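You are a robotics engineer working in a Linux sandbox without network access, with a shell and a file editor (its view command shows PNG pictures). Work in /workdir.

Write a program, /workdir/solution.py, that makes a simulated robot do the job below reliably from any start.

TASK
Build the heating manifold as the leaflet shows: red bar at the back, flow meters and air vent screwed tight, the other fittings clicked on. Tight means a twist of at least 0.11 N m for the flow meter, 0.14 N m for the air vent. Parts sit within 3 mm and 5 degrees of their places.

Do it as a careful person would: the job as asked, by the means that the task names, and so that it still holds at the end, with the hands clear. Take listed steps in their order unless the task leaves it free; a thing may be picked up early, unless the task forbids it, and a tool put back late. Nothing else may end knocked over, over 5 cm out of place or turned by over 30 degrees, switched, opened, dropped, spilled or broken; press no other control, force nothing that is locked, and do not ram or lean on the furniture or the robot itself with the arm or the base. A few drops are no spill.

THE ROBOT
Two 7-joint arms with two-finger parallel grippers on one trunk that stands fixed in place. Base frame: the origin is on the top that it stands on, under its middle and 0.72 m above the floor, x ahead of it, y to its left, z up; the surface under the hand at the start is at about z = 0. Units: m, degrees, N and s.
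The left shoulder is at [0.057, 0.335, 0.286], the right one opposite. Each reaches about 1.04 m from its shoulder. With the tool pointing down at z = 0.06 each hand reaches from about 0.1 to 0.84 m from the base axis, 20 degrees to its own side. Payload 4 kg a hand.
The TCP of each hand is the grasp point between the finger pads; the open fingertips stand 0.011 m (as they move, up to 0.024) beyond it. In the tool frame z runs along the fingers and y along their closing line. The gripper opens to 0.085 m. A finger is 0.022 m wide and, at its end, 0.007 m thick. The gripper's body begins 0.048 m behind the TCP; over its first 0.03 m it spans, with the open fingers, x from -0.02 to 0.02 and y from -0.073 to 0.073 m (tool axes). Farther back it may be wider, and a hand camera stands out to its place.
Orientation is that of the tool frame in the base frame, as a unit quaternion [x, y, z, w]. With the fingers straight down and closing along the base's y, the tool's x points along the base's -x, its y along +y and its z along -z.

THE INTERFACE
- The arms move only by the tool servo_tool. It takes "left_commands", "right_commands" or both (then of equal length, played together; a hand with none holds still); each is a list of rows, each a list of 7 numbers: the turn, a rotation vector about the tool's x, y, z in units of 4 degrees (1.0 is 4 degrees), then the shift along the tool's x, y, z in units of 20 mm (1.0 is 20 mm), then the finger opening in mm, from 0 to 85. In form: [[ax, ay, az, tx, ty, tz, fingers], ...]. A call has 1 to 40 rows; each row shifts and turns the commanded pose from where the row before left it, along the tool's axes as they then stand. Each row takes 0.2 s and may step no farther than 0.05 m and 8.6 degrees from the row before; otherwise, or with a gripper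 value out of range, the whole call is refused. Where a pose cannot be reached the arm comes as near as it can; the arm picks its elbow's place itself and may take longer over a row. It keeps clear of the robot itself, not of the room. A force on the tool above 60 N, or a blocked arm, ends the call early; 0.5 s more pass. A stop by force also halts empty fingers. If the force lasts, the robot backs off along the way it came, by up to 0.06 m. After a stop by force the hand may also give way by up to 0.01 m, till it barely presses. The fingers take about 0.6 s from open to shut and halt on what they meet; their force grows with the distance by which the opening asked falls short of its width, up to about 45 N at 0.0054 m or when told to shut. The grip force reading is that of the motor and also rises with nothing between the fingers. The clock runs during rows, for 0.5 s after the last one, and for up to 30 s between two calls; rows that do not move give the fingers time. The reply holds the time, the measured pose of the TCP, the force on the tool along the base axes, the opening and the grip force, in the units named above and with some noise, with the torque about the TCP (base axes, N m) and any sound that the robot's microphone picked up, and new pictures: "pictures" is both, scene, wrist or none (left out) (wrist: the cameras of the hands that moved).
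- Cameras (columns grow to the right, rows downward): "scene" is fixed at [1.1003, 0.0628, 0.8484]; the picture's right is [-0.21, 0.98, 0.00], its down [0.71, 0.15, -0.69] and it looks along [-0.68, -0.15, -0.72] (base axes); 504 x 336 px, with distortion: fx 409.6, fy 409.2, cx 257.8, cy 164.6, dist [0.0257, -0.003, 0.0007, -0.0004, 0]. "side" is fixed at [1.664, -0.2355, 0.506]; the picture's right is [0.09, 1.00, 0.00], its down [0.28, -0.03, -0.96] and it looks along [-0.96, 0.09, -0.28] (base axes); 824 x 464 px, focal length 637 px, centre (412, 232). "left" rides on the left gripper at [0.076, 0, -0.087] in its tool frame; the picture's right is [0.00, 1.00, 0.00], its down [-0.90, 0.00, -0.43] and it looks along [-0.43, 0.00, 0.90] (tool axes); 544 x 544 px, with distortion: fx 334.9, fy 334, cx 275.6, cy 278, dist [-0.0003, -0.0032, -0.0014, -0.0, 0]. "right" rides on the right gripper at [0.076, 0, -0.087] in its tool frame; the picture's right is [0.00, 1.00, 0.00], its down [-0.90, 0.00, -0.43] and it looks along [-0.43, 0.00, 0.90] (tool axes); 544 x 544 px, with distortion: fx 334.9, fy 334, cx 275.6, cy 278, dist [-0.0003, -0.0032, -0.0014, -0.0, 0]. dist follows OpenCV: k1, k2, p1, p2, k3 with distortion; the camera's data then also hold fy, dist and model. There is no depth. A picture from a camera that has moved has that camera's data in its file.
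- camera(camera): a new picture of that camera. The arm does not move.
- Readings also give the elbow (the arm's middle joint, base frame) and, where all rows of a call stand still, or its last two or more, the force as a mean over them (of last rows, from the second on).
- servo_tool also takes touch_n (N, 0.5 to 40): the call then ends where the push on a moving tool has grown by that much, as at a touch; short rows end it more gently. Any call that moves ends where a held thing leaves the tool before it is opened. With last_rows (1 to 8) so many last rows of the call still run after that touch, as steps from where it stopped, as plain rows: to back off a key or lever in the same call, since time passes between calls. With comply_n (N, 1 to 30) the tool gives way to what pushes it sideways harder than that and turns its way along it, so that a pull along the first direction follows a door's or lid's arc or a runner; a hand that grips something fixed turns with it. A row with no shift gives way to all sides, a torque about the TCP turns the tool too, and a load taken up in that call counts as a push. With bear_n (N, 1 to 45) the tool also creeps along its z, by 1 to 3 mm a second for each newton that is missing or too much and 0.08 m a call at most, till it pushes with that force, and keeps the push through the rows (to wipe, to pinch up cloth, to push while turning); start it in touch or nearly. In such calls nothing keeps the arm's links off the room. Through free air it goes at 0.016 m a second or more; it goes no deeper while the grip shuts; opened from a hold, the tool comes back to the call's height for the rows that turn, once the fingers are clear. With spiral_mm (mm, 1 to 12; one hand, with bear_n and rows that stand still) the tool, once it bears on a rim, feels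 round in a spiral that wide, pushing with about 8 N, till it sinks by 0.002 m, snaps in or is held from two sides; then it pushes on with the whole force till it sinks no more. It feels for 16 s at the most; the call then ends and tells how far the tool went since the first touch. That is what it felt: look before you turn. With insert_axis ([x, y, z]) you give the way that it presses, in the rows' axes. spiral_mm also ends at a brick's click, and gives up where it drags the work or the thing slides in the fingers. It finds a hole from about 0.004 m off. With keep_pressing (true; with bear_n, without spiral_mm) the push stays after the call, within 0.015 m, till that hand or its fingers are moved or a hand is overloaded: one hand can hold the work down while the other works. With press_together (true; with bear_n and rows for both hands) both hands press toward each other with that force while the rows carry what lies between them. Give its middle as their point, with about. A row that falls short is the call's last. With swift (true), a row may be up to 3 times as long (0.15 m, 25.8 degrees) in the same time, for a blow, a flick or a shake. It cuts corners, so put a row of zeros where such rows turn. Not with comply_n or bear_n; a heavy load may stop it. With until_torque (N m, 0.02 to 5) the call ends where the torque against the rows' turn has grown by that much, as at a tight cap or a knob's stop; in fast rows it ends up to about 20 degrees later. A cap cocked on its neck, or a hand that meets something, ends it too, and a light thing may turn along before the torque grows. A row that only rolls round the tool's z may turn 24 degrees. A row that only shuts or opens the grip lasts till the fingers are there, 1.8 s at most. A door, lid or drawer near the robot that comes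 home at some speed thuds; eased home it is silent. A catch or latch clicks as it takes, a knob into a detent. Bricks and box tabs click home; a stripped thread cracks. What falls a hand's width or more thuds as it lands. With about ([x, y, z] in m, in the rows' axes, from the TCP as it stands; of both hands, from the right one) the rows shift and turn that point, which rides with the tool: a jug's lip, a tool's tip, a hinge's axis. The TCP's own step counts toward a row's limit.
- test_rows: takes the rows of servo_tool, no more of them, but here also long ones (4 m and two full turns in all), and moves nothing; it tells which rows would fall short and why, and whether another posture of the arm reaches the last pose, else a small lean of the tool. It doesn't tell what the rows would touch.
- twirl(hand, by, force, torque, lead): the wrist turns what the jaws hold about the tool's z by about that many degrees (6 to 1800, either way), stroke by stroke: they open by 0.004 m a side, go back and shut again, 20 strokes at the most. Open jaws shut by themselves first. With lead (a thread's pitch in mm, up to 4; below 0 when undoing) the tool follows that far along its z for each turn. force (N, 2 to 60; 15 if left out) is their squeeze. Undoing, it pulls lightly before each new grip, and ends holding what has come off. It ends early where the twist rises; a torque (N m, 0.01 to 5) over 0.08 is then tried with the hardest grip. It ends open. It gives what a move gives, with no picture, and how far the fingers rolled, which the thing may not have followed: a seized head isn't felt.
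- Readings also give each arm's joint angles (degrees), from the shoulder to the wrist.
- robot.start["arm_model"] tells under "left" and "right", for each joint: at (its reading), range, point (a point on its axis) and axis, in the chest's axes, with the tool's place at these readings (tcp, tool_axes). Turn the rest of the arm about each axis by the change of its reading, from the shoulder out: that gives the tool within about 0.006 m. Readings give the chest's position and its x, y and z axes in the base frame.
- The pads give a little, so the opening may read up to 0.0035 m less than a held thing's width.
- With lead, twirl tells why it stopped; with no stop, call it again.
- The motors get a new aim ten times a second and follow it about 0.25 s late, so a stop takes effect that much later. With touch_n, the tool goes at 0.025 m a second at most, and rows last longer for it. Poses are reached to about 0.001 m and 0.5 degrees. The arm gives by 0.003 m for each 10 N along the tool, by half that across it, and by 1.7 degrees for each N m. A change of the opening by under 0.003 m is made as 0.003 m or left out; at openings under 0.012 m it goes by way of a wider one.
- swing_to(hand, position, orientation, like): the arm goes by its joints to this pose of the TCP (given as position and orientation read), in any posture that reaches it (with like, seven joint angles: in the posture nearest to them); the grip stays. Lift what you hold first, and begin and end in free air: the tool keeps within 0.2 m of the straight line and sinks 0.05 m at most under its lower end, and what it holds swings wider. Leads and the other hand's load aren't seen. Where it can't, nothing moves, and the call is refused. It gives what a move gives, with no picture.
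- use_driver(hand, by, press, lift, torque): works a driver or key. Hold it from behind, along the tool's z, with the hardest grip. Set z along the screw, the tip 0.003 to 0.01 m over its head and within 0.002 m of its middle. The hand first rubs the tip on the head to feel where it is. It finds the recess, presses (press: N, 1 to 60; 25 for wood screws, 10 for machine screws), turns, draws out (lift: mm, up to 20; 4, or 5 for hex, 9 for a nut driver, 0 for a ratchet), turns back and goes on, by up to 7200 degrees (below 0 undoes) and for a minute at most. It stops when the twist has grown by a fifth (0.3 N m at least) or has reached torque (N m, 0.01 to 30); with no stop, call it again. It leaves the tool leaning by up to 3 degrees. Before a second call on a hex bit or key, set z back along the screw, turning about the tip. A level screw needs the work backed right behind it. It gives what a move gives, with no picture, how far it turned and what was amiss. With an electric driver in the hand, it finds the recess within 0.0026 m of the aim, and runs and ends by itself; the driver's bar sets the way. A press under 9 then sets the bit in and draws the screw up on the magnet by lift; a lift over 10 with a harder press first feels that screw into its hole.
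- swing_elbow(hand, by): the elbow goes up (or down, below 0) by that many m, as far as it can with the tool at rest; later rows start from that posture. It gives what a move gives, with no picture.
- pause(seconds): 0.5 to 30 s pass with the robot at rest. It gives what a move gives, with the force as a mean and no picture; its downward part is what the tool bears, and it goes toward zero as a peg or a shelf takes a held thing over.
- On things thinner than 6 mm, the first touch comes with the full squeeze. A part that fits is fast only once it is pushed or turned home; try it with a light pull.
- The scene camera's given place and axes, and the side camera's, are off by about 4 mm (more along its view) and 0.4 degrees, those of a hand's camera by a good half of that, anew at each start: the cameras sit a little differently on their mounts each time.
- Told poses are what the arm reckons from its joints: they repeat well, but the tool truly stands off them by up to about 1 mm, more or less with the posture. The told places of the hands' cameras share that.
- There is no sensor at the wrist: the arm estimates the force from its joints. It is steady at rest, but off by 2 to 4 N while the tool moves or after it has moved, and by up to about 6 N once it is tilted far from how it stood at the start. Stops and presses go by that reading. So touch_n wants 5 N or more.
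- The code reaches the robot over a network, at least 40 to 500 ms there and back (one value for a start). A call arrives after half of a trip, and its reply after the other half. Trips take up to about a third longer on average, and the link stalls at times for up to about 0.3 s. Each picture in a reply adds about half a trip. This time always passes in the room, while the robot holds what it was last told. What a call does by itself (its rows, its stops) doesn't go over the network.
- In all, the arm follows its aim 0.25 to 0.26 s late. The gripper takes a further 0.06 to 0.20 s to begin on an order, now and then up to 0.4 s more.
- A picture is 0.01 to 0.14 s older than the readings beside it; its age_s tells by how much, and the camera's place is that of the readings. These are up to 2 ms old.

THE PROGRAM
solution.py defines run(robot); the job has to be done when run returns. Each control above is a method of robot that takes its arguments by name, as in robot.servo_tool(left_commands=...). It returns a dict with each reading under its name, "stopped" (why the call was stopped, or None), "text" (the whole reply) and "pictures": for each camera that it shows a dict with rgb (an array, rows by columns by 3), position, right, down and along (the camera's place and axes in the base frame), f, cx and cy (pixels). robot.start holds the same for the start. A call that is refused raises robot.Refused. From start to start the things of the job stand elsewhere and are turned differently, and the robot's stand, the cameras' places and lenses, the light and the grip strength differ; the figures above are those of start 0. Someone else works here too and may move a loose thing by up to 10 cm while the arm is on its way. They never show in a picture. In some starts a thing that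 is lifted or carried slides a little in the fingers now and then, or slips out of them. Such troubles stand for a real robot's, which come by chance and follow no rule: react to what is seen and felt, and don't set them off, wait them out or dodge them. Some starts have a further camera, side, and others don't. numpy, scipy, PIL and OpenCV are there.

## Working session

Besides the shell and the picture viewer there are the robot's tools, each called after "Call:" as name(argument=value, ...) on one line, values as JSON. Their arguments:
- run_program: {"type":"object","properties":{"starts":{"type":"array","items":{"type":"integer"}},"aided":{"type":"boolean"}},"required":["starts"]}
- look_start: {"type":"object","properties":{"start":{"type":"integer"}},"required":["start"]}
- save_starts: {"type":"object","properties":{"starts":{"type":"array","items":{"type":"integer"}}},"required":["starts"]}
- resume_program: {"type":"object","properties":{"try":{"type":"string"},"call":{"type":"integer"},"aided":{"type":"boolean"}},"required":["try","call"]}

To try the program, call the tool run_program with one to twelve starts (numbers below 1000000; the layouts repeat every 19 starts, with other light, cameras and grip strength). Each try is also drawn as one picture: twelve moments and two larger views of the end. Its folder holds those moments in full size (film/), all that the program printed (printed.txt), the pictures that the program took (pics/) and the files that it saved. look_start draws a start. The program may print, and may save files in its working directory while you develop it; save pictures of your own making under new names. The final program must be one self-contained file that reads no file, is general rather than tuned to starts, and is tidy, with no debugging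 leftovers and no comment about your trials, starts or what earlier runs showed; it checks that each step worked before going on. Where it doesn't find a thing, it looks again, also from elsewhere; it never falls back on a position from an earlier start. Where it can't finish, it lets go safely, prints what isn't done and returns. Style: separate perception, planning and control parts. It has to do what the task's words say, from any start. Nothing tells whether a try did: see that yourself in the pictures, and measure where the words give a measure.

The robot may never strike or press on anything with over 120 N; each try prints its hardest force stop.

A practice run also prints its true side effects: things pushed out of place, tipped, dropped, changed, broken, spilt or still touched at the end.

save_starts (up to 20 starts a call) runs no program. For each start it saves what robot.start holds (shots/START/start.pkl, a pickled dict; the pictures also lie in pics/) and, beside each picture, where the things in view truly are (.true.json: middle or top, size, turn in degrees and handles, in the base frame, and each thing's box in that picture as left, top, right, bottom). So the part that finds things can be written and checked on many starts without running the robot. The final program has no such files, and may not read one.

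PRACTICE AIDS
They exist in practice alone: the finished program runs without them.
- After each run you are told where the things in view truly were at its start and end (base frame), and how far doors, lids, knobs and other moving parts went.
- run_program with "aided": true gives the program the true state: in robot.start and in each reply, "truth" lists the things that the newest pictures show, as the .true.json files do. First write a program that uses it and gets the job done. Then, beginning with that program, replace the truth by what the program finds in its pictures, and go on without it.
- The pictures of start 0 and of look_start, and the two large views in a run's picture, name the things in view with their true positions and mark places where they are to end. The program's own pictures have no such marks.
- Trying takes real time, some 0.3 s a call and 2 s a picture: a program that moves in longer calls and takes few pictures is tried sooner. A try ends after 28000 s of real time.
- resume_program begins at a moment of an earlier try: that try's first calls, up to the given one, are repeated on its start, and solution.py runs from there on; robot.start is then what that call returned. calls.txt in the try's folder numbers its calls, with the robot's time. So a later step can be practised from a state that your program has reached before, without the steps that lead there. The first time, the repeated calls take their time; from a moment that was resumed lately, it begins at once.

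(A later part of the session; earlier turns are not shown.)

```bash
cd /workdir; ls runs | tail -8; for s in 4 2 0 16; do echo "--- $s"; grep -E "MISHAP|HELD|^==|CAL" runs/019_start$s/printed.txt | cut -c1-200; done | head -330
```

```text
016_start4
017_start4
018_start2
018_start4
019_start0
019_start16
019_start2
019_start4
--- 4
  CAL [0.75, -1.83, 2.71] [0.08, -0.03, 0.01] (-5.7,-4.6,18.0|-0.1|-0.0,-0.0) s0.85
  CAL [3.16, 0.08, 1.67] [0.06, 0.18, 0.17] (-7.8,-5.6,18.0|-0.1|-0.0,-0.0) s0.86
== flow bar at x = 0 mm on the plate t130.8 real 136
  HELD flow bar  (-7.2,38.4,110.5|-0.2|-0.0,0.0) d[ 0.2  0.6 -0. ] rot[ 0. -0. -0.] err[0.1 1.3 0.5] tilt 0 s 0.77 0.76 0.76
  HELD flow bar  (-5.9,37.1,66.0|-0.2|-0.2,0.0) d[-0.3 -0.3 -0. ] rot[-0. -0. -0.] err[ 0.3  1.  -0.1] tilt 0 s 0.76 0.77 0.77
== return bar at x = 0 mm on the plate t195.4 real 217
  HELD return bar SLID (-6.1,-46.5,110.4|-0.2|0.0,0.1) d[ 0.2  0.4 -0.9] rot[ 0.   0.1 -0. ] err[0.  1.4 1.4] tilt 1 s 0.42 0.53 0.53
  HELD return bar  (-6.0,-46.8,66.7|-0.2|-0.1,0.0) d[ 0.   0.1 -0. ] rot[-0. -0. -0.] err[0.  1.  0.7] tilt 1 s 0.53 0.51 0.51
== bar clamp at x = 111 mm on the flow bar t234.4 real 284
  HELD bar clamp SLID (140.6,39.8,105.1|-0.1|5.7,0.0) d[ 2.8 -0.5  0.4] rot[0.  5.7 0. ] err[-1.5  0.1  0.2] tilt 0 s 0.68 0.80 0.80
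  HELD bar clamp  (104.6,38.7,83.7|-0.0|0.1,-0.2) d[ 0.   0.2 -0. ] rot[ 0. -0.  0.] err[-0.9  1.1 -0.1] tilt 5 s 0.76 0.76 0.76
== bar clamp at x = 111 mm on the return bar t291.1 real 449
  HELD bar clamp  (145.3,-46.0,99.4|-0.1|-0.0,0.0) d[ 0.1 -0.2 -0. ] rot[ 0. -0.  0.] err[-0.5  0.3  0.6] tilt 0 s 0.69 0.70 0.70
  HELD bar clamp SLID (102.4,-45.9,83.2|0.5|5.9,0.1) d[2.4 0.2 0.3] rot[ 0.   5.7 -0. ] err[-1.   0.5  0.3] tilt 0 s 0.63 0.74 0.73
  HELD bar clamp  (104.1,-46.1,84.2|0.0|0.0,0.2) d[-0.1 -0.2  0. ] rot[-0. -0. -0.] err[-1.6  0.3  0.4] tilt 6 s 0.76 0.76 0.76
== bar clamp at x = -111 mm on the flow bar t353.2 real 620
  HELD bar clamp SLID (-154.0,36.7,105.6|-0.6|-9.2,-0.0) d[ 2.3  0.4 -0.2] rot[-0.   9.1  0. ] err[ 0.3 -0.2  0.6] tilt 0 s 0.70 0.82 0.81
  HELD bar clamp  (-118.7,34.9,83.8|-0.2|0.3,0.2) d[-0.2  0.1  0. ] rot[-0.   0.  -0.1] err[-0.2 -1.   0. ] tilt 9 s 0.64 0.66 0.67
== bar clamp at x = -111 mm on the return bar t430.0 real 770
  HELD bar clamp  (-157.9,-47.5,111.7|0.3|-0.2,-0.2) d[-0.2  0.6 -0. ] rot[-0.  -0.   0.1] err[-1.7 -0.5 -0.1] tilt 0 s 0.71 0.71 0.80
  HELD bar clamp  (-119.2,-48.3,84.1|-0.3|-0.4,0.2) d[ 0.1 -0.   0. ] rot[-0. -0.  0.] err[-2.1 -0.3  0.3] tilt 1 s 0.64 0.65 0.72
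== flow meter at x = -75 mm on the flow bar t474.3 real 886
  HELD flow meter SLID (-118.1,35.0,109.7|0.1|0.1,0.3) d[ 3.4 -0.6 -5.9] rot[-0. -0.  0.] err[3.5 1.1 5.8] tilt 0 s 0.55 0.56 0.71
  HELD flow meter  (-82.3,37.3,98.8|-0.6|-0.2,-0.4) d[ 0.1  0.1 -0. ] rot[-0. -0. -0.] err[3.1 1.  5.9] tilt 1 s 0.54 0.58 0.52
!! MISHAP the flow meter did not enter its socket t519
  HELD flow meter  (-121.8,37.6,104.3|-0.4|-0.3,0.0) d[ 0.   0.2 -0. ] rot[ 0. -0. -0.] err[3.5 0.6 6.4] tilt 0 s 0.54 0.54 0.54
  HELD flow meter  (-81.1,37.6,99.1|-0.1|0.1,0.3) d[-0.2 -0.2  0. ] rot[-0. -0. -0.] err[3.5 0.7 5.2] tilt 0 s 0.54 0.56 0.55
!! MISHAP the flow meter did not enter its socket t533
  HELD flow meter  (-120.4,38.2,105.0|-0.6|0.0,-0.1) d[-0. -0.  0.] rot[-0. -0.  0.] err[3.1 1.2 6.1] tilt 1 s 0.56 0.61 0.61
  HELD flow meter  (-81.2,38.1,99.1|-0.3|-0.1,0.3) d[-0.3 -0.2  0. ] rot[ 0. -0. -0.] err[3.3 1.2 5.2] tilt 0 s 0.59 0.64 0.65
!! MISHAP the flow meter did not enter its socket t547
  HELD flow meter  (-121.0,39.1,104.3|-0.3|0.0,-0.1) d[ 0.4  0.2 -0. ] rot[-0. -0. -0.] err[3.5 1.  5.4] tilt 1 s 0.54 0.55 0.57
  HELD flow meter  (-81.3,37.9,98.7|-0.3|0.0,0.2) d[-0.2  0.3 -0. ] rot[ 0. -0. -0.] err[ 3.2 -0.   5.8] tilt 0 s 0.53 0.57 0.54
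!! MISHAP the flow meter did not enter its socket t562
  HELD flow meter  (-121.3,39.2,104.4|-0.4|0.0,0.0) d[ 0.1 -0.2  0. ] rot[ 0. -0. -0.] err[3.2 0.3 5.5] tilt 0 s 0.54 0.57 0.57
  HELD flow meter  (-82.1,37.3,98.9|-0.4|0.0,0.0) d[ 0.1 -0.2  0. ] rot[ 0. -0. -0.] err[3.4 1.3 6. ] tilt 0 s 0.56 0.58 0.65
!! MISHAP the flow meter did not enter its socket t578
!! MISHAP gave up on the flow meter at x = -75 mm on the flow bar t578
--- 2
  CAL [-2.23, -0.19, -3.5] [-0.35, -0.16, -0.19] (-1.7,6.7,18.0|0.5|-0.0,0.0) s0.88
  CAL [-0.81, 2.86, 0.95] [-0.37, 0.12, -0.22] (-2.7,9.4,18.0|0.7|-0.0,0.0) s0.89
== flow bar at x = 0 mm on the plate t137.8 real 135
  HELD flow bar  (-0.6,52.7,110.7|0.9|0.0,-0.4) d[ 0.9 -1.8  0. ] rot[ 0.  -0.  -0.4] err[1.2 1.6 0.7] tilt 1 s 0.70 0.72 0.72
  HELD flow bar  (-2.9,50.5,66.3|0.5|-0.1,-0.3) d[-0.2 -0.1 -0. ] rot[ 0.  0. -0.] err[1.  1.8 0.2] tilt 1 s 0.71 0.72 0.73
== return bar at x = 0 mm on the plate t189.0 real 208
  HELD return bar  (-3.1,-32.1,109.3|0.7|0.3,-0.1) d[-0.2 -0.7  0. ] rot[0. 0. 0.] err[-0.3  1.9 -0.6] tilt 1 s 0.52 0.49 0.49
  HELD return bar  (-1.7,-33.7,65.4|0.6|0.2,-0.2) d[ 0.  0. -0.] rot[0.  0.  0.1] err[-0.3  1.7 -0.5] tilt 1 s 0.52 0.49 0.49
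== bar clamp at x = 111 mm on the flow bar t227.1 real 273
  HELD bar clamp  (69.9,48.9,105.1|0.6|-0.0,-0.5) d[ 1.1 -0.9  0. ] rot[ 0.  -0.  -0.3] err[-0.1  1.3  0.3] tilt 0 s 0.68 0.66 0.66
  HELD bar clamp  (108.6,49.9,84.3|1.0|-0.4,-0.0) d[0.  0.1 0. ] rot[ 0.  -0.  -0.2] err[-0.3  1.5  0.5] tilt 0 s 0.67 0.67 0.67
== bar clamp at x = 111 mm on the return bar t269.1 real 363
  HELD bar clamp  (69.0,-30.1,103.6|0.7|0.2,-0.1) d[ 1.  -1.7  0. ] rot[-0.  -0.  -0.1] err[0.  1.6 0.8] tilt 0 s 0.64 0.64 0.59
  HELD bar clamp  (108.4,-32.7,83.5|0.7|0.3,-0.1) d[-0.3 -0.2  0. ] rot[0. 0. 0.] err[-0.2  1.6  0.7] tilt 0 s 0.66 0.65 0.66
== bar clamp at x = -111 mm on the flow bar t313.5 real 462
  HELD bar clamp SLID (-152.3,48.9,108.9|0.8|-4.7,-0.2) d[ 2.6 -1.2  3.2] rot[ 0.1  4.6 -0.1] err[0.8 1.9 0.1] tilt 0 s 0.21 0.17 0.82
  HELD bar clamp  (-113.6,49.4,84.1|0.7|0.2,0.3) d[-0. -0.  0.] rot[-0.   0.  -0.1] err[ 0.4  1.5 -0.7] tilt 5 s 0.70 0.65 0.65
== bar clamp at x = -111 mm on the return bar t356.1 real 557
  HELD bar clamp  (-152.4,-35.1,103.4|0.5|0.1,-0.3) d[ 0.2 -1.4  0. ] rot[-0.  -0.  -0.1] err[-0.1  1.3 -0.4] tilt 0 s 0.71 0.70 0.81
  HELD bar clamp  (-113.2,-34.4,83.9|0.6|0.2,-0.2) d[-0.1  0.4 -0. ] rot[-0.  -0.  -0.1] err[-0.5  1.8  0.1] tilt 0 s 0.63 0.63 0.73
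== flow meter at x = -75 mm on the flow bar t402.0 real 650
  HELD flow meter  (-116.9,50.6,106.1|0.6|0.1,0.1) d[ 0.3 -0.6 -0. ] rot[ 0.  0. -0.] err[-0.2  1.3 -0.8] tilt 0 s 0.59 0.63 0.63
  HELD flow meter  (-76.6,50.6,99.4|1.0|-0.1,-0.3) d[ 0.3  0.  -0. ] rot[0. 0. 0.] err[ 0.5  0.9 -0.5] tilt 0 s 0.67 0.68 0.67
== flow meter at x = -25 mm on the flow bar t525.2 real 944
  HELD flow meter  (-66.9,49.0,156.2|1.0|-0.1,0.1) d[ 0.4 -0.3 -0. ] rot[0. 0. 0.] err[0.3 0.9 0.3] tilt 1 s 0.62 0.63 0.63
  HELD flow meter  (-28.4,50.4,99.0|0.5|0.0,-0.0) d[-0.1 -0.1 -0. ] rot[ 0. -0.  0.] err[-0.1  1.3  0.1] tilt 0 s 0.66 0.68 0.68
== flow meter at x = 25 mm on the flow bar t652.9 real 1141
  HELD flow meter  (-18.7,52.0,156.1|0.5|-0.2,0.2) d[-0.2 -0.8 -0. ] rot[0. 0. 0.] err[-0.4  1.6  0.2] tilt 1 s 0.61 0.66 0.61
  HELD flow meter  (21.3,50.9,99.0|1.0|-0.2,0.2) d[ 0.1 -0.1 -0. ] rot[ 0. -0.  0.] err[0.  1.7 0.1] tilt 0 s 0.69 0.69 0.68
== flow meter at x = 75 mm on the flow bar t779.9 real 1307
!! MISHAP no flow meter was seen t780
  HELD flow meter  (30.4,51.7,157.4|1.0|-0.1,0.1) d[-0.7 -0.7 -0. ] rot[0. 0. 0.] err[-0.1  1.6 -0.5] tilt 1 s 0.64 0.64 0.66
  HELD flow meter  (71.3,51.1,98.9|0.5|0.3,-0.2) d[ 0.1  0.1 -0. ] rot[ 0. -0.  0.] err[0.1 0.6 0. ] tilt 0 s 0.66 0.66 0.66
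== air vent at x = 145 mm on the flow bar t935.5 real 1494
  HELD air vent  (102.3,52.8,156.9|0.5|-0.1,-0.0) d[ 0.2 -1.6  0. ] rot[-0. -0.  0.] s 0.61 0.61 0.61
  HELD air vent  (142.6,50.5,99.3|0.5|-0.1,-0.0) d[0. 0. 0.] rot[-0. -0.  0.] s 0.59 0.58 0.57
== valve actuator at x = -75 mm on the return bar t1065.0 real 1674
  HELD valve actuator  (-36.6,-32.1,102.9|0.5|-0.1,-0.3) d[0.5 0.8 0. ] rot[ 0.  0. -0.] err[-1.   1.4 -0.6] tilt 0 s 0.78 0.78 0.78
  HELD valve actuator  (-77.2,-34.6,97.9|0.8|-0.1,-0.2) d[-0.3  0.2 -0. ] rot[ 0.  0. -0.] err[-0.6  2.  -0.6] tilt 0 s 0.78 0.79 0.79
== valve actuator at x = -25 mm on the return bar t1108.3 real 1729
  HELD valve actuator  (12.5,-31.6,103.6|0.9|0.1,-0.7) d[0.  1.5 0. ] rot[ 0.  0. -0.] err[-0.6  0.7 -0.9] tilt 1 s 0.76 0.76 0.76
  HELD valve actuator  (-27.1,-35.5,97.7|1.9|-0.1,0.1) d[-0.3 -0.1  0. ] rot[ 0.  0. -0.] err[ 0.   1.  -0.8] tilt 0 s 0.78 0.79 0.79
== valve actuator at x = 25 mm on the return bar t1154.3 real 1783
  HELD valve actuator  (61.8,-31.5,103.4|1.8|0.1,-0.2) d[0.1 1.2 0. ] rot[ 0. -0. -0.] err[-0.8  0.8 -0.1] tilt 0 s 0.67 0.67 0.67
  HELD valve actuator  (22.8,-34.7,97.5|2.3|0.2,-0.1) d[-0.6 -0.1 -0. ] rot[ 0. -0. -0.] err[-0.9  1.5 -0. ] tilt 0 s 0.74 0.76 0.76
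== valve actuator at x = 75 mm on the return bar t1200.6 real 1831
  HELD valve actuator  (112.4,-30.5,105.2|2.4|-0.3,0.0) d[0.2 0.7 0. ] rot[ 0.  0. -0.] err[-0.5  1.  -0.3] tilt 0 s 0.60 0.61 0.50
  HELD valve actuator  (72.7,-34.3,98.8|2.3|0.0,-0.1) d[-0.   0.3  0. ] rot[-0. -0. -0.] err[-0.5  1.5 -0.7] tilt 0 s 0.65 0.64 0.64
== dial thermometer at x = -150 mm on the flow bar t1247.1 real 1882
  HELD dial thermometer  (-112.9,49.2,157.4|0.5|-0.0,0.1) d[-0.3  0.7 -0. ] rot[-0. -0. -0.] err[-333.   165.6  137.4] tilt 0 s 0.52 0.59 0.48
  HELD dial thermometer  (-152.1,49.3,99.7|0.6|-0.1,-0.2) d[ 0.4  0.2 -0. ] rot[ 0. -0. -0.] err[-372.2  165.7   79.7] tilt 0 s 0.54 0.62 0.62
== dial thermometer at x = -150 mm on the return bar t1295.2 real 1944
  HELD dial thermometer  (-113.1,-44.1,144.4|2.6|0.3,-0.3) d[ 0.1  0.4 -0. ] rot[ 0. -0.  0.] err[-0.4  2.  -0.6] tilt 0 s 0.60 0.65 0.65
!! MISHAP the return bar is not where it was t1317
  HELD dial thermometer  (-112.5,-43.5,174.3|2.6|-0.1,0.1) d[-0.  -0.3  0. ] rot[ 0. -0.  0.] err[0.2 1.2 0.3] tilt 0 s 0.60 0.64 0.64
  HELD dial thermometer SLID (-153.9,-37.2,101.9|0.1|0.9,0.2) d[ 2.  -0.1 -2.8] rot[-0.  1. -0.] err[-2.1  1.4  1.8] tilt 0 s 0.50 0.64 0.64
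  HELD dial thermometer  (-152.2,-36.0,99.2|0.1|0.1,-0.4) d[ 0.2  0.1 -0. ] rot[ 0.  0. -0.] err[-2.   1.1  2.2] tilt 1 s 0.64 0.63 0.63
== red valve handle at x = -192 mm on the flow bar t1349.0 real 2013
  HELD red valve handle  (-152.9,51.1,118.4|0.4|-0.2,0.2) d[0.  1.8 0. ] rot[ 0. -0. -0.] err[-0.9  2.   0.1] tilt 0 s 0.53 0.55 0.27
  HELD red valve handle  (-193.9,48.0,105.9|1.0|-0.1,0.2) d[ 0.4 -0.2  0.1] rot[ 0.  0. -0.] err[-1.5  1.3  0.6] tilt 0 s 0.59 0.60 0.60
== blue valve handle at x = -192 mm on the return bar t1393.2 real 2076
  HELD blue valve handle  (-153.1,-34.3,117.7|0.5|0.4,-0.2) d[-0.4  1.8 -0.1] rot[-0. -0.  0.] s 0.44 0.47 0.21
  HELD blue valve handle  (-193.7,-36.2,106.3|-0.5|0.0,0.2) d[ 0.5 -0.1  0.2] rot[-0.   0.   0.1] s 0.51 0.53 0.40
--- 0
  CAL [-1.14, 0.98, -0.49] [0.0, 0.57, -0.27] (13.2,6.9,18.0|-0.0|0.0,-0.0) s0.85
  CAL [0.25, 2.32, 2.85] [-0.02, 0.07, -0.03] (14.4,8.6,18.0|-0.3|0.0,-0.0) s0.81
== flow bar at x = 0 mm on the plate t128.1 real 142
  HELD flow bar  (16.7,51.6,110.8|-0.1|0.3,-0.1) d[ 1.1 -0.6 -0. ] rot[-0.   0.  -0.3] err[ 2.   1.6 -0.1] tilt 1 s 0.67 0.68 0.68
  HELD flow bar  (14.7,50.5,66.4|-0.6|-0.1,0.1) d[-0.4 -0.2 -0. ] rot[ 0.  0. -0.] err[1.2 2.3 0.3] tilt 1 s 0.65 0.69 0.69
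== return bar at x = 0 mm on the plate t174.6 real 211
  HELD return bar  (14.3,-33.9,109.9|-0.9|-0.0,-0.0) d[ 0.  -0.3 -0. ] rot[-0.  -0.   0.3] err[ 1.   2.1 -0.1] tilt 1 s 0.33 0.38 0.38
  HELD return bar  (13.8,-34.2,66.4|-0.9|-0.1,-0.2) d[ 0.   0.1 -0. ] rot[-0.   0.   0.1] err[0.4 1.8 0.4] tilt 1 s 0.35 0.39 0.39
== bar clamp at x = 111 mm on the flow bar t210.5 real 265
  HELD bar clamp SLID (83.3,49.2,98.0|-0.6|-2.6,0.1) d[-1.1 -0.4  7.6] rot[-0.   2.7  0. ] err[-2.5  0.9 -4.8] tilt 0 s 0.15 0.24 0.60
  HELD bar clamp SLID (132.3,49.6,89.2|-0.2|-7.1,-0.1) d[ 6.6 -0.9 -5.8] rot[ 0.1  7.2 -0.1] err[3.1 1.6 0.3] tilt 3 s 0.59 0.60 0.72
  HELD bar clamp  (125.8,48.9,84.0|-0.0|0.2,-0.4) d[ 0.2 -0.2 -0. ] rot[-0.  -0.  -0.1] err[3.3 1.6 0.2] tilt 10 s 0.72 0.72 0.68
!! MISHAP the bar clamp did not click t259
  HELD bar clamp SLID (82.5,48.9,107.5|0.1|0.7,-0.3) d[-3.3  0.1 -2.7] rot[ 0.2 -0.8 -0.3] err[0.3 2.  0.7] tilt 1 s 0.23 0.28 0.64
  HELD bar clamp  (124.9,49.5,83.8|-0.1|-0.1,0.3) d[-0.2 -0.   0. ] rot[-0.1  0.  -0.3] err[ 0.1  1.6 -0. ] tilt 1 s 0.67 0.68 0.68
== bar clamp at x = 111 mm on the return bar t282.9 real 450
!! MISHAP the bar clamp is not where it was t295
  HELD bar clamp  (84.8,-33.0,105.9|-0.4|-0.4,-0.0) d[-0.1 -1.4  0. ] rot[ 0.  -0.  -0.1] err[0.4 2.1 0.1] tilt 1 s 0.65 0.71 0.55
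  HELD bar clamp  (125.2,-35.1,84.1|-0.4|0.3,0.1) d[ 0.2  0.2 -0. ] rot[-0.   0.  -0.1] err[1.3 1.9 0.3] tilt 0 s 0.67 0.69 0.71
== bar clamp at x = -111 mm on the flow bar t364.7 real 581
  HELD bar clamp  (-134.5,50.1,105.4|-0.3|-0.1,0.1) d[ 1.7 -1.4  0. ] rot[ 0.   0.  -0.2] err[1.7 1.8 1.6] tilt 0 s 0.72 0.74 0.78
  HELD bar clamp  (-95.5,50.6,84.9|-0.3|0.3,-0.1) d[ 0.6 -0.1  0. ] rot[ 0.  -0.  -0.1] err[1.8 1.9 2.1] tilt 0 s 0.68 0.69 0.69
== bar clamp at x = -111 mm on the return bar t409.7 real 678
  HELD bar clamp  (-135.2,-32.9,111.5|-0.3|0.0,-0.0) d[ 1.6 -0.8  0. ] rot[-0. -0.  0.] err[2.5 1.5 2.7] tilt 0 s 0.70 0.71 0.71
  HELD bar clamp  (-96.7,-33.6,83.3|-0.2|0.0,-0.0) d[-0.8 -0.4  0. ] rot[ 0.  -0.  -0.1] err[2.1 1.9 1.5] tilt 0 s 0.66 0.64 0.64
== flow meter at x = -75 mm on the flow bar t447.1 real 743
  HELD flow meter  (-98.2,51.4,107.0|-0.4|0.4,-0.1) d[ 0.5 -0.9 -0. ] rot[ 0.  0. -0.] err[1.4 2.  0.1] tilt 0 s 0.56 0.59 0.58
  HELD flow meter  (-60.5,49.5,98.6|-0.4|-0.0,0.1) d[-0.6  0.1 -0. ] rot[ 0.  0. -0.] err[ 0.7  1.9 -0.3] tilt 0 s 0.59 0.63 0.62
== flow meter at x = -25 mm on the flow bar t570.9 real 997
  HELD flow meter  (-50.8,52.1,156.8|-0.5|-0.2,0.1) d[-0.5 -0.9 -0. ] rot[ 0.  0. -0.] err[ 0.4  1.8 -0.1] tilt 1 s 0.55 0.57 0.63
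  HELD flow meter  (-10.9,50.8,99.5|-0.5|-0.2,0.1) d[ 0.5 -0.1 -0. ] rot[0. 0. 0.] err[ 1.4  1.6 -0.4] tilt 1 s 0.61 0.64 0.62
== flow meter at x = 25 mm on the flow bar t696.9 real 1197
  HELD flow meter  (-1.0,52.2,156.3|-0.4|-0.1,0.1) d[-0.  -0.4  0. ] rot[ 0.  0. -0.] err[0.7 1.  0.4] tilt 0 s 0.62 0.67 0.67
  HELD flow meter  (39.2,50.4,98.7|-0.4|-0.1,0.1) d[ 0.1 -0.4  0. ] rot[ 0. -0. -0.] err[ 0.6  1.7 -0.2] tilt 0 s 0.65 0.65 0.65
== flow meter at x = 75 mm on the flow bar t823.6 real 1362
  HELD flow meter  (49.6,51.3,157.3|-0.5|0.1,0.0) d[ 0.3 -0.5  0. ] rot[ 0.  0. -0.] err[0.6 2.  0.4] tilt 0 s 0.63 0.66 0.62
  HELD flow meter  (89.4,49.4,99.4|-0.5|-0.2,0.3) d[ 0.1 -0.   0. ] rot[ 0.  0. -0.] err[ 0.6  2.  -0.5] tilt 0 s 0.66 0.65 0.65
== air vent at x = 145 mm on the flow bar t952.5 real 1547
  HELD air vent  (118.8,50.7,156.7|-0.4|-0.4,-0.4) d[-0.6 -1.6  0. ] rot[-0. -0.  0.] s 0.57 0.57 0.34
  HELD air vent  (159.3,48.8,100.0|0.6|0.0,-0.0) d[ 0.4  0.2 -0. ] rot[ 0.  0. -0.] s 0.56 0.59 0.59
== valve actuator at x = -75 mm on the return bar t1079.9 real 1728
  HELD valve actuator  (-20.5,-34.0,103.6|-0.6|0.1,-0.1) d[0.3 1.  0. ] rot[-0. -0. -0.] err[-0.1  1.5  0.1] tilt 0 s 0.81 0.81 0.81
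  HELD valve actuator  (-60.3,-34.0,98.0|-0.1|-0.0,-0.0) d[-0.3  0.3  0. ] rot[-0. -0. -0.] err[ 0.3  1.8 -0.5] tilt 0 s 0.77 0.78 0.78
== valve actuator at x = -25 mm on the return bar t1123.8 real 1780
  HELD valve actuator  (29.7,-32.3,103.4|0.0|-0.0,-0.0) d[-0.1  0.6  0. ] rot[-0.  0. -0.] err[ 0.5  2.3 -0.1] tilt 0 s 0.79 0.79 0.79
  HELD valve actuator  (-9.9,-35.0,98.4|-1.5|-0.1,0.2) d[-0.1  0.   0. ] rot[-0. -0. -0.] err[ 1.2  1.5 -0.1] tilt 0 s 0.79 0.80 0.80
== valve actuator at x = 25 mm on the return bar t1162.8 real 1821
  HELD valve actuator  (79.1,-35.6,105.2|-1.5|-0.1,0.2) d[0.3 1.  0. ] rot[-0.  0. -0.] err[-0.3  1.7 -0.3] tilt 0 s 0.72 0.72 0.72
  HELD valve actuator  (39.3,-34.9,98.1|-2.4|-0.0,-0.3) d[-0.2 -0.1 -0. ] rot[-0. -0. -0.] err[ 0.2  1.1 -0.4] tilt 0 s 0.78 0.77 0.77
== valve actuator at x = 75 mm on the return bar t1202.6 real 1861
  HELD valve actuator  (128.0,-39.1,104.4|-2.1|-0.2,0.1) d[ 0.5  0.7 -0. ] rot[-0.  0. -0.] err[ 0.5  1.4 -0.1] tilt 0 s 0.69 0.68 0.68
  HELD valve actuator  (89.5,-36.8,96.9|-2.1|-0.1,0.2) d[-0.4 -0.1  0. ] rot[-0. -0. -0.] err[ 0.2  2.1 -0.6] tilt 0 s 0.73 0.72 0.72
== dial thermometer at x = -150 mm on the flow bar t1247.9 real 1914
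  HELD dial thermometer  (-95.4,50.1,157.6|-0.0|0.2,-0.2) d[ 0.  1. -0.] rot[-0. -0. -0.] err[-329.5  170.8  137.6] tilt 0 s 0.57 0.60 0.48
  HELD dial thermometer  (-135.8,50.7,99.0|-0.5|-0.2,0.1) d[ 0.1 -0.1 -0. ] rot[-0. -0. -0.] err[-370.   171.4   79. ] tilt 0 s 0.57 0.61 0.60
== dial thermometer at x = -150 mm on the return bar t1288.2 real 1961
  HELD dial thermometer  (-95.7,-27.0,142.0|-2.3|-0.0,-0.3) d[-0.6  0.8  0. ] rot[-0. -0. -0.] err[ 0.9  2.1 -0. ] tilt 1 s 0.66 0.68 0.52
  HELD dial thermometer  (-135.5,-34.3,99.5|-0.3|0.0,-0.4) d[ 0.5 -0.4 -0. ] rot[-0. -0. -0.] err[ 0.8  1.4 -0.5] tilt 1 s 0.62 0.65 0.57
== red valve handle at x = -192 mm on the flow bar t1333.2 real 2013
  HELD red valve handle  (-136.6,51.6,120.2|-0.4|-0.2,-0.1) d[-0.1  0.7  0. ] rot[-0. -0.  0.] err[ 0.9  1.8 -0.1] tilt 0 s 0.55 0.55 0.56
  HELD red valve handle  (-177.2,51.0,106.4|-0.4|0.0,-0.0) d[0.5 0.  0. ] rot[ 0. -0. -0.] err[-0.   2.2  0.1] tilt 0 s 0.58 0.60 0.60
== blue valve handle at x = -192 mm on the return bar t1371.4 real 2065
  HELD blue valve handle  (-136.9,-33.3,119.5|-0.3|-0.2,-0.3) d[ 0.7  1.4 -0. ] rot[-0.  -0.  -0.1] s 0.52 0.56 0.58
  HELD blue valve handle  (-176.0,-34.3,106.1|-0.3|0.2,0.2) d[-0.2 -0.3  0. ] rot[-0.  -0.  -0.1] s 0.58 0.60 0.60
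--- 16
  CAL [-0.98, 0.51, -2.38] [-0.13, -0.02, -0.0] (11.0,-3.9,18.0|-0.5|0.0,-0.0) s0.82
  CAL [1.54, -2.86, 2.82] [-0.25, 0.05, 0.06] (9.9,-3.3,18.0|-0.6|0.0,-0.0) s0.88
== flow bar at x = 0 mm on the plate t146.8 real 153
  HELD flow bar  (10.9,40.8,110.0|-0.6|-0.2,-0.3) d[-0.2 -0.5  0. ] rot[-0.  -0.  -0.1] err[-0.9  1.3  0.9] tilt 0 s 0.71 0.67 0.67
  HELD flow bar  (10.4,39.8,65.9|-0.7|0.1,0.1) d[-0.1 -0.4 -0. ] rot[0.  0.  0.1] err[-0.3  1.4 -0.1] tilt 1 s 0.71 0.68 0.68
== return bar at x = 0 mm on the plate t196.8 real 222
  HELD return bar SLID (10.2,-46.4,107.2|-0.6|0.1,-0.1) d[ 0.2 -0.4  2.7] rot[-0.   0.2  0.2] err[0.1 0.1 0.3] tilt 0 s 0.41 0.57 0.57
  HELD return bar  (11.2,-45.7,67.0|-0.2|-0.3,0.3) d[-0.1  0.3 -0. ] rot[0.  0.  0.1] err[ 1.  -0.2  0.9] tilt 1 s 0.59 0.58 0.58
== bar clamp at x = 111 mm on the flow bar t255.2 real 305
  HELD bar clamp SLID (83.1,37.8,107.1|-0.9|-8.0,0.0) d[ 2.  -1.4  0.2] rot[-0.1  8.1 -0. ] err[0.7 0.8 0.1] tilt 1 s 0.64 0.75 0.63
  HELD bar clamp  (120.7,38.3,83.8|-0.5|0.2,0.1) d[ 0.   0.2 -0. ] rot[-0.  -0.  -0.1] err[ 1.2  0.6 -0. ] tilt 8 s 0.73 0.73 0.73
== bar clamp at x = 111 mm on the return bar t333.4 real 497
  HELD bar clamp  (159.8,-48.7,101.5|-0.4|-0.2,-0.3) d[ 0.8  0.2 -0. ] rot[-0.  0. -0.] err[-0.1 -0.2  0.7] tilt 0 s 0.71 0.71 0.71
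  HELD bar clamp SLID (119.5,-48.1,83.8|0.1|6.0,0.0) d[1.9 0.1 0.2] rot[ 0.   5.8 -0. ] err[-1.1  0.2 -0.1] tilt 0 s 0.62 0.72 0.73
  HELD bar clamp  (121.0,-47.5,83.9|-0.4|-0.1,0.1) d[ 0.5  0.  -0.1] rot[-0. -0. -0.] err[-1.  -0.2  0.1] tilt 6 s 0.75 0.75 0.74
== bar clamp at x = -111 mm on the flow bar t417.2 real 687
!! MISHAP the fingers met something beside the bar clamp t448
  HELD bar clamp SLID (-139.1,42.5,105.8|-0.7|-7.5,0.2) d[ 2.2 -1.4  0.3] rot[-0.   7.6  0.1] err[ 0.6  0.9 -0.1] tilt 0 s 0.68 0.79 0.63
  HELD bar clamp  (-100.4,39.1,84.3|-0.6|-0.0,-0.0) d[-0.1  0.   0. ] rot[-0. -0. -0.] err[1.1 0.8 0.5] tilt 8 s 0.73 0.75 0.74
== bar clamp at x = -111 mm on the return bar t581.6 real 966
  HELD bar clamp  (-140.2,-45.9,111.1|-0.4|0.0,0.0) d[ 0.2 -1.4 -0. ] rot[-0.  -0.   0.1] err[-0.1  0.5  0.3] tilt 0 s 0.72 0.78 0.65
  HELD bar clamp  (-101.2,-46.4,83.7|-0.9|-0.1,0.1) d[-0.2 -0.  -0. ] rot[-0. -0.  0.] err[-0.1  0.3 -0.1] tilt 0 s 0.64 0.72 0.72
== flow meter at x = -75 mm on the flow bar t626.3 real 1029
  HELD flow meter  (-25.0,36.6,105.2|-0.4|0.2,0.3) d[ 0.3 -0.   0. ] rot[-0.  0. -0.] err[ 0.6 -0.   0.3] tilt 0 s 0.55 0.64 0.61
  HELD flow meter  (-64.2,38.4,99.2|-1.0|-0.1,-0.1) d[-0.1 -0.4 -0. ] rot[ 0.  0. -0.] err[0.2 0.3 0.3] tilt 0 s 0.63 0.69 0.64
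== flow meter at x = -25 mm on the flow bar t777.6 real 1245
  HELD flow meter  (25.5,38.3,103.0|-0.4|-0.3,0.0) d[ 0.5  0.1 -0. ] rot[ 0.  0. -0.] err[-0.2 -0.1  0.1] tilt 0 s 0.70 0.76 0.76
  HELD flow meter  (-13.9,37.5,99.5|-0.8|0.0,0.0) d[-0.4  0.1 -0. ] rot[ 0.  0. -0.] err[ 0.6 -0.2  0.6] tilt 0 s 0.55 0.55 0.53
== flow meter at x = 25 mm on the flow bar t909.2 real 1409
  HELD flow meter  (75.1,36.1,103.9|-0.6|-0.1,0.1) d[-0.  -0.3 -0. ] rot[0. 0. 0.] err[0.5 0.1 0. ] tilt 0 s 0.66 0.71 0.71
  HELD flow meter  (36.8,36.3,98.8|-0.6|0.2,0.3) d[-0.   0.1 -0. ] rot[ 0.  0. -0.] err[ 0.3  0.2 -0.1] tilt 0 s 0.68 0.68 0.67
== flow meter at x = 75 mm on the flow bar t1035.0 real 1596
  HELD flow meter  (125.5,34.5,104.4|-0.4|0.1,0.2) d[ 0.9 -0.   0. ] rot[ 0.  0. -0.] err[ 0.1 -0.   0.5] tilt 0 s 0.54 0.54 0.53
  HELD flow meter  (87.7,37.1,99.8|-1.2|0.2,-0.4) d[-0.3 -0.2 -0. ] rot[ 0.  0. -0.] err[ 0.3 -0.1 -0.1] tilt 0 s 0.64 0.71 0.70
== air vent at x = 145 mm on the flow bar t1168.2 real 1784
  HELD air vent  (197.4,32.4,96.3|-1.5|0.1,-0.4) d[ 0.3 -0.8 -0. ] rot[-0.  0.  0.] s 0.48 0.52 0.52
  HELD air vent  (157.9,35.4,98.8|-1.0|-0.0,-0.0) d[ 0.1  0.2 -0. ] rot[-0.  0.  0.] s 0.53 0.54 0.54
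== valve actuator at x = -75 mm on the return bar t1304.7 real 1960
  HELD valve actuator  (-25.0,-47.8,103.7|-1.0|0.0,0.2) d[-0.4 -0.2 -0. ] rot[-0.  0.  0.] err[ 0.1 -0.5 -0.8] tilt 0 s 0.79 0.80 0.80
  HELD valve actuator  (-64.2,-46.1,97.8|-0.5|0.0,-0.0) d[ 0.1 -0.1 -0. ] rot[-0.  0.  0.] err[ 0.9 -0.1 -0.7] tilt 0 s 0.78 0.77 0.77
== valve actuator at x = -25 mm on the return bar t1352.9 real 2013
  HELD valve actuator  (26.8,-48.2,102.6|-0.5|0.0,0.0) d[-0.2 -0.6 -0. ] rot[-0.  0.  0.] err[ 0.9 -0.6 -0.9] tilt 0 s 0.78 0.77 0.77
  HELD valve actuator  (-12.4,-47.5,98.4|0.0|0.4,0.2) d[-0.1 -0.1  0. ] rot[ 0. -0.  0.] err[ 0.8 -0.1 -1.1] tilt 0 s 0.80 0.80 0.80
== valve actuator at x = 25 mm on the return bar t1402.9 real 2088
  HELD valve actuator  (77.6,-47.9,103.7|-0.0|0.1,-0.1) d[ 0.  -0.9 -0. ] rot[-0.  0. -0.] err[ 0.8 -0.  -0.8] tilt 0 s 0.65 0.65 0.51
  HELD valve actuator  (37.0,-47.6,97.8|-1.2|0.0,0.2) d[-0.5  0.5 -0. ] rot[-0.  0. -0.] err[ 1.   0.1 -0.7] tilt 0 s 0.77 0.76 0.77
== valve actuator at x = 75 mm on the return bar t1454.3 real 2157
  HELD valve actuator  (126.7,-50.3,103.6|-1.1|0.2,-0.1) d[ 0.2 -0.3  0. ] rot[0. 0. 0.] err[-0.1 -0.1  0.1] tilt 0 s 0.64 0.66 0.66
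  HELD valve actuator  (86.2,-47.8,98.1|-1.6|-0.1,-0.4) d[ 0.2 -0.3 -0. ] rot[-0. -0.  0.] err[ 0.2  0.  -0.4] tilt 0 s 0.66 0.67 0.67
== dial thermometer at x = -150 mm on the flow bar t1507.8 real 2222
  HELD dial thermometer  (-96.8,39.0,154.2|-0.9|-0.3,0.0) d[-0.1 -0.7 -0. ] rot[-0. -0. -0.] err[-328.2  170.1  134.2] tilt 0 s 0.50 0.55 0.52
  HELD dial thermometer  (-137.8,40.1,99.4|-0.4|-0.2,0.2) d[-0.   0.5 -0. ] rot[-0. -0.  0.] err[-369.2  171.2   79.4] tilt 0 s 0.52 0.56 0.53
== dial thermometer at x = -150 mm on the return bar t1553.3 real 2287
  HELD dial thermometer  (-99.0,-43.8,141.7|-1.5|-0.2,-0.1) d[-0.1  0.3 -0. ] rot[-0. -0. -0.] err[ 1.  -0.2 -0.3] tilt 0 s 0.51 0.57 0.50
  HELD dial thermometer SLID (-140.8,-46.7,102.0|-0.5|0.7,0.0) d[ 2.2 -0.1 -2.9] rot[0.  0.7 0. ] err[-1.5 -0.3  2.9] tilt 0 s 0.46 0.61 0.58
  HELD dial thermometer  (-139.0,-46.2,98.9|-1.0|0.1,-0.1) d[-0.1 -0.5  0. ] rot[ 0. -0. -0.] err[-1.9  0.2  2.9] tilt 1 s 0.60 0.61 0.56
== red valve handle at x = -192 mm on the flow bar t1610.0 real 2375
!! MISHAP the right arm was stopped: stopped in row 13 (right hand): the held thing left the tool; the commanded pose is now the measured one t1644
  HELD red valve handle  (-138.3,38.2,119.2|-0.8|-0.1,0.1) d[-0.3  0.1 -0. ] rot[-0.  -0.   0.1] err[ 0.2 -0.4 -0.1] tilt 0 s 0.56 0.56 0.56
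  HELD red valve handle  (-178.8,38.7,106.0|-0.5|0.2,-0.3) d[ 0.3 -0.2  0. ] rot[-0.  -0.   0.1] err[-0.3 -0.2 -0.3] tilt 0 s 0.60 0.59 0.59
== blue valve handle at x = -192 mm on the return bar t1735.7 real 2501
  HELD blue valve handle  (-219.1,-44.4,96.2|-0.8|-0.0,0.0) d[-0.6 -1.4  0. ] rot[0. 0. 0.] s 0.55 0.55 0.21
  HELD blue valve handle  (-180.9,-44.9,106.0|-0.8|0.0,0.0) d[ 0.1 -0.2  0. ] rot[0. 0. 0.] s 0.57 0.57 0.58
```

```bash
cd /workdir; cat dev/d4.py; ls runs/019_start2 | head -40; ls runs/019_start2/pics | head -20; ls runs/019_start2/pics | wc -l; head -30 runs/019_start2/calls.txt; cat runs/019_start2/pics/020_*.json | head -50
```

```text
exec(open('/workdir/dev/pv.py').read())
ML=shift(-2.1, -0.21, -3.41)@turn(-0.35, -0.2, -0.12); MR=shift(-0.48, 3.22, 0.91)@turn(-0.29, 0.03, -0.09)
F=shift(408.0,-51.4,0)@turn(z=134.7)
vs=[V('018_start2',n,ML if 'left' in n else MR) for n in ('033_left','064_right','067_right','071_right')]
items=[(THERMOMETER.shape,F@shift(x,-115.7,20)) for x in (220.1,300.1)]
for s,p in items: print([round(align(s,p,[v],standing_spread(THERMOMETER)).support,2) for v in vs], align(s,p,vs,standing_spread(THERMOMETER)).support)
sheet([draw(v,items,1) for v in vs],'v/a.png',2)
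area=Area(F,BOARD_X,BOARD_Y)
for v in vs:
    s=spots(v,area,'white',19,46,40); b=apply(inverse(F),s)
    for i,q in enumerate(b):
        if min(np.hypot(q[0]-x,q[1]+115.7) for x in (220,300))<25:
            print(i,q.round(),sweep(THERMOMETER.shape,shift(*s[i][:2],20),v,grid(7.5,1.5))[1])
    print()
calls.txt
film
film.png
pics
printed.txt
solution.py
state_1065.0.pkl
state_1108.3.pkl
state_1154.3.pkl
state_1200.6.pkl
state_1247.1.pkl
state_1295.2.pkl
state_1349.0.pkl
state_137.8.pkl
state_1393.2.pkl
state_189.0.pkl
state_227.1.pkl
state_269.1.pkl
state_313.5.pkl
state_356.1.pkl
state_402.0.pkl
state_525.2.pkl
state_652.9.pkl
state_779.9.pkl
state_935.5.pkl
000_left.json
000_left.png
000_right.json
000_right.png
000_scene.json
000_scene.png
000_side.json
000_side.png
005_scene.json
005_scene.png
009_left.json
009_left.png
012_left.json
012_left.png
015_left.json
015_left.png
017_left.json
017_left.png
020_left.json
020_left.png
260
1 5.8 s servo_tool
2 12.5 s servo_tool
3 12.6 s camera
4 20.9 s servo_tool
5 25.2 s servo_tool
6 26.1 s servo_tool
7 29.4 s servo_tool
8 30.3 s servo_tool
9 34.2 s servo_tool
10 35.1 s servo_tool
11 39.0 s servo_tool
12 39.9 s servo_tool
13 41.4 s servo_tool
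14 42.3 s servo_tool
15 46.0 s servo_tool
16 46.9 s servo_tool
17 50.6 s servo_tool
18 51.5 s servo_tool
19 55.5 s servo_tool
20 56.3 s servo_tool
21 61.1 s servo_tool
22 61.9 s servo_tool
23 63.7 s servo_tool
24 71.9 s servo_tool
25 80.6 s servo_tool
26 81.6 s servo_tool
27 84.9 s servo_tool
28 85.8 s servo_tool
29 89.3 s servo_tool
30 90.2 s servo_tool
{"position": [0.4184, -0.0517, 0.3262], "right": [0.191, 0.9816, 0.0055], "down": [0.8869, -0.175, 0.4274], "along": [0.4205, -0.0768, -0.904], "f": 334.9, "cx": 275.6, "cy": 278.0, "fy": 334.0, "dist": [-0.0003, -0.0032, -0.0014, -0.0, 0], "model": "radial", "age_s": 0.031}
```

```bash
cd /workdir; grep -m3 -E "DET plate" runs/019_start*/printed.txt; grep -n -i "spiral" runs/019_start4/printed.txt | cut -c1-700 | head -3; sed -n '/== valve actuator at x = -75/,/== valve actuator at x = -25/p' runs/019_start0/printed.txt | cut -c1-210; grep -h -B1 "snap" runs/019_start*/printed.txt | grep -o "F\[[^]]*\]\|snap" | tr '\n' ' ' | sed 's/snap/snap\n/g' | awk '{print}' | head -70 | cut -c1-80 | paste - - - | column -t -s$'\t'
```

```text
runs/019_start0/printed.txt:  DET plate 0.2s (347.6,-63.1,18.0|135.6|-0.0,0.0)
runs/019_start16/printed.txt:  DET plate 0.1s (391.6,112.7,18.0|90.4|0.0,0.0)
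runs/019_start2/printed.txt:  DET plate 0.2s (408.0,-51.3,18.0|134.7|-0.0,0.0)
runs/019_start4/printed.txt:  DET plate 0.1s (440.3,179.4,18.0|89.8|0.0,-0.0)
283:    l t519 2r bear_n,spiral_mm,insert_axis (-81.7,36.8,144.9|179.7|0.2,-0.2) F[-0.8 -0.1  1.9] g14.7 q[  57   28   33  107  -19   51 -104] the left tool went since the first touch: [-0.0004, 0.0038, -0.0073] | stopped in row 2 (left hand): it sank and bears again, or is held from two sides; the commanded pose is now the measured one
296:    l t533 2r bear_n,spiral_mm,insert_axis (-81.8,37.8,145.0|179.0|-0.5,-0.2) F[-2.1 -1.4  1.7] g14.7 q[  57   28   33  107  -18   51 -105] the left tool went since the first touch: [-0.0005, 0.0021, -0.0064] | stopped in row 2 (left hand): it sank and bears again, or is held from two sides; the commanded pose is now the measured one
309:    l t547 2r bear_n,spiral_mm,insert_axis (-81.5,38.0,144.8|179.3|-0.0,-0.2) F[-1.  -2.3  1.6] g14.7 q[  57   28   32  108  -19   50 -105] the left tool went since the first touch: [-0.0006, 0.0016, -0.006] | stopped in row 2 (left hand): it sank and bears again, or is held from two sides; the commanded pose is now the measured one
== valve actuator at x = -75 mm on the return bar t1079.9 real 1728
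  PLAN right part(-328.9,-22.0,18.0|0.0|-0.0,-0.0) tool(-328.9,-22.0,59.4|0.0|-0.0,-0.0) place yaw 0 cost 7
    r t1081 1r  (158.8,49.9,177.5|-179.5|-0.0,0.1) F[-0.2  2.2 -0.2] g56.1 q[ 50  19 -23 111   9  51  59] 
    r t1087 29r  (-329.6,-23.1,117.0|0.3|0.0,-0.1) F[-0.2  1.5  0. ] g56.1 q[ 21  44  28  83 -22  59 -33] 
    r t1088 1r pictures (-329.3,-23.1,117.0|0.3|0.0,-0.1) F[-0.2  1.5 -0.1] g56.1 q[ 21  44  28  83 -22  59 -33] 
  LOC valve actuator (-329.1,-21.8,17.8|0.0|-0.0,-0.0) d[-0.2  0.2 -0.2] s0.89 err[ 0.8  2.3 -0.7] tilt 0
    r t1092 15r touch_n (-329.1,-22.5,58.4|-0.2|0.0,-0.1) F[-0.1  1.4 -0.2] g56.1 q[ 20  48  25  86 -24  52 -32] 
    r t1093 1r pictures (-329.1,-22.5,58.8|-0.2|0.0,-0.1) F[-0.1  1.6 -0.3] g56.1 q[ 20  48  25  86 -24  52 -32] 
  LOC valve actuator (-328.9,-21.9,17.5|0.0|-0.0,-0.0) d[ 0.2 -0.2 -0.5] s0.82 err[ 1.   2.1 -1. ] tilt 0
    r t1094 1r  (-328.8,-22.2,58.7|-0.1|-0.0,-0.0) F[ 0.3  1.3 -0.3] g40.0 q[ 20  48  25  86 -24  52 -32] 
    r t1100 25r  (-20.0,-35.3,144.4|-0.7|0.1,-0.1) F[-0.8  0.8 -0.7] g40.0 q[ 60  29  29 105 -17  51 -69] 
    r t1101 1r pictures (-20.0,-35.3,144.3|-0.7|0.1,-0.1) F[-0.8  0.8 -0.6] g40.0 q[ 60  29  29 105 -17  51 -69] 
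  HELD valve actuator  (-20.5,-34.0,103.6|-0.6|0.1,-0.1) d[0.3 1.  0. ] rot[-0. -0. -0.] err[-0.1  1.5  0.1] tilt 0 s 0.81 0.81 0.81
  LOC return bar (14.6,-34.4,46.4|-0.1|0.0,-0.0) d[-0.1  0.4  0.4] s0.51 err[0.6 1.9 0.4] tilt 0
    r t1103 6r  (-59.6,-34.9,145.0|-0.2|0.1,0.0) F[ 1.4  1.3 -1.2] g40.0 q[ 55  29  28 104 -17  52 -63] 
    r t1104 4r touch_n (-60.2,-35.7,138.8|-0.2|-0.0,-0.0) F[ 0.5  0.5 -0.1] g40.0 q[ 55  30  28 104 -18  51 -63] 
    r t1105 1r pictures (-60.2,-35.6,138.7|-0.2|-0.0,-0.0) F[ 0.4  0.6 -0.2] g40.0 q[ 55  30  28 104 -18  51 -63] 
  HELD valve actuator  (-60.3,-34.0,98.0|-0.1|-0.0,-0.0) d[-0.3  0.3  0. ] rot[-0. -0. -0.] err[ 0.3  1.8 -0.5] tilt 0 s 0.77 0.78 0.78
    r t1108 14r touch_n (-60.8,-35.8,122.3|-0.2|-0.3,0.2) F[-0.5  0.9  0.3] g40.0 q[ 53  31  27 105 -19  48 -61] stopped in row 13 (right hand): TOUCH; 
    r t1110 6r  (-60.8,-35.9,122.2|-0.2|-0.3,0.2) F[-0.1  2.4  6.5] g40.0 q[ 53  31  27 105 -19  48 -61] 
    r t1112 6r  (-61.0,-36.1,122.1|-0.2|-0.3,0.2) F[ 0.2  4.4 12.7] g40.0 q[ 53  31  27 105 -19  48 -61] 
    r t1113 6r  (-61.0,-36.2,122.0|-0.2|-0.4,0.2) F[ 0.6  6.1 19. ] g40.0 q[ 53  31  27 105 -19  48 -61] 
    r t1115 6r  (-61.1,-36.3,121.9|-0.2|-0.4,0.2) F[ 0.9  8.1 25.1] g40.0 q[ 53  31  27 105 -19  48 -61] 
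    r t1117 6r  (-60.6,-35.4,120.9|-0.2|-0.3,0.1) F[ 0.1  9.8 29.2] g40.0 q[ 53  31  27 105 -19  48 -61] heard: snap
    r t1118 5r  (-60.6,-35.4,120.9|-0.1|-0.4,0.2) F[ 0.3  4.  12.1] g40.0 q[ 53  31  27 105 -19  48 -61] 
    r t1120 3r  (-60.6,-35.4,120.9|-0.1|-0.3,0.1) F[-0.1  1.7  3.6] g40.0 q[ 53  31  27 105 -19  48 -61] 
    r t1121 1r  (-60.7,-35.4,120.9|-0.1|-0.3,0.1) F[-0.5  0.5 -1. ] g52.7 q[ 53  31  27 105 -19  48 -61] 
    r t1123 7r  (-59.8,-34.7,161.4|-0.2|0.1,0.1) F[-0.3  1.6  0.2] g52.7 q[ 55  28  29 102 -16  54 -64] 
    r t1124 1r pictures (-59.8,-34.7,161.3|-0.2|0.1,0.1) F[-0.4  1.6  0.2] g52.7 q[ 55  28  29 102 -16  54 -64] 
  LOC valve actuator (-60.5,-34.2,80.2|-0.1|0.0,-0.0) d[-0.1  0.   0.2] s0.89 err[ 0.1  1.6 -0.3] tilt 0
== valve actuator at x = -25 mm on the return bar t1123.8 real 1780bash: column: command not found
```

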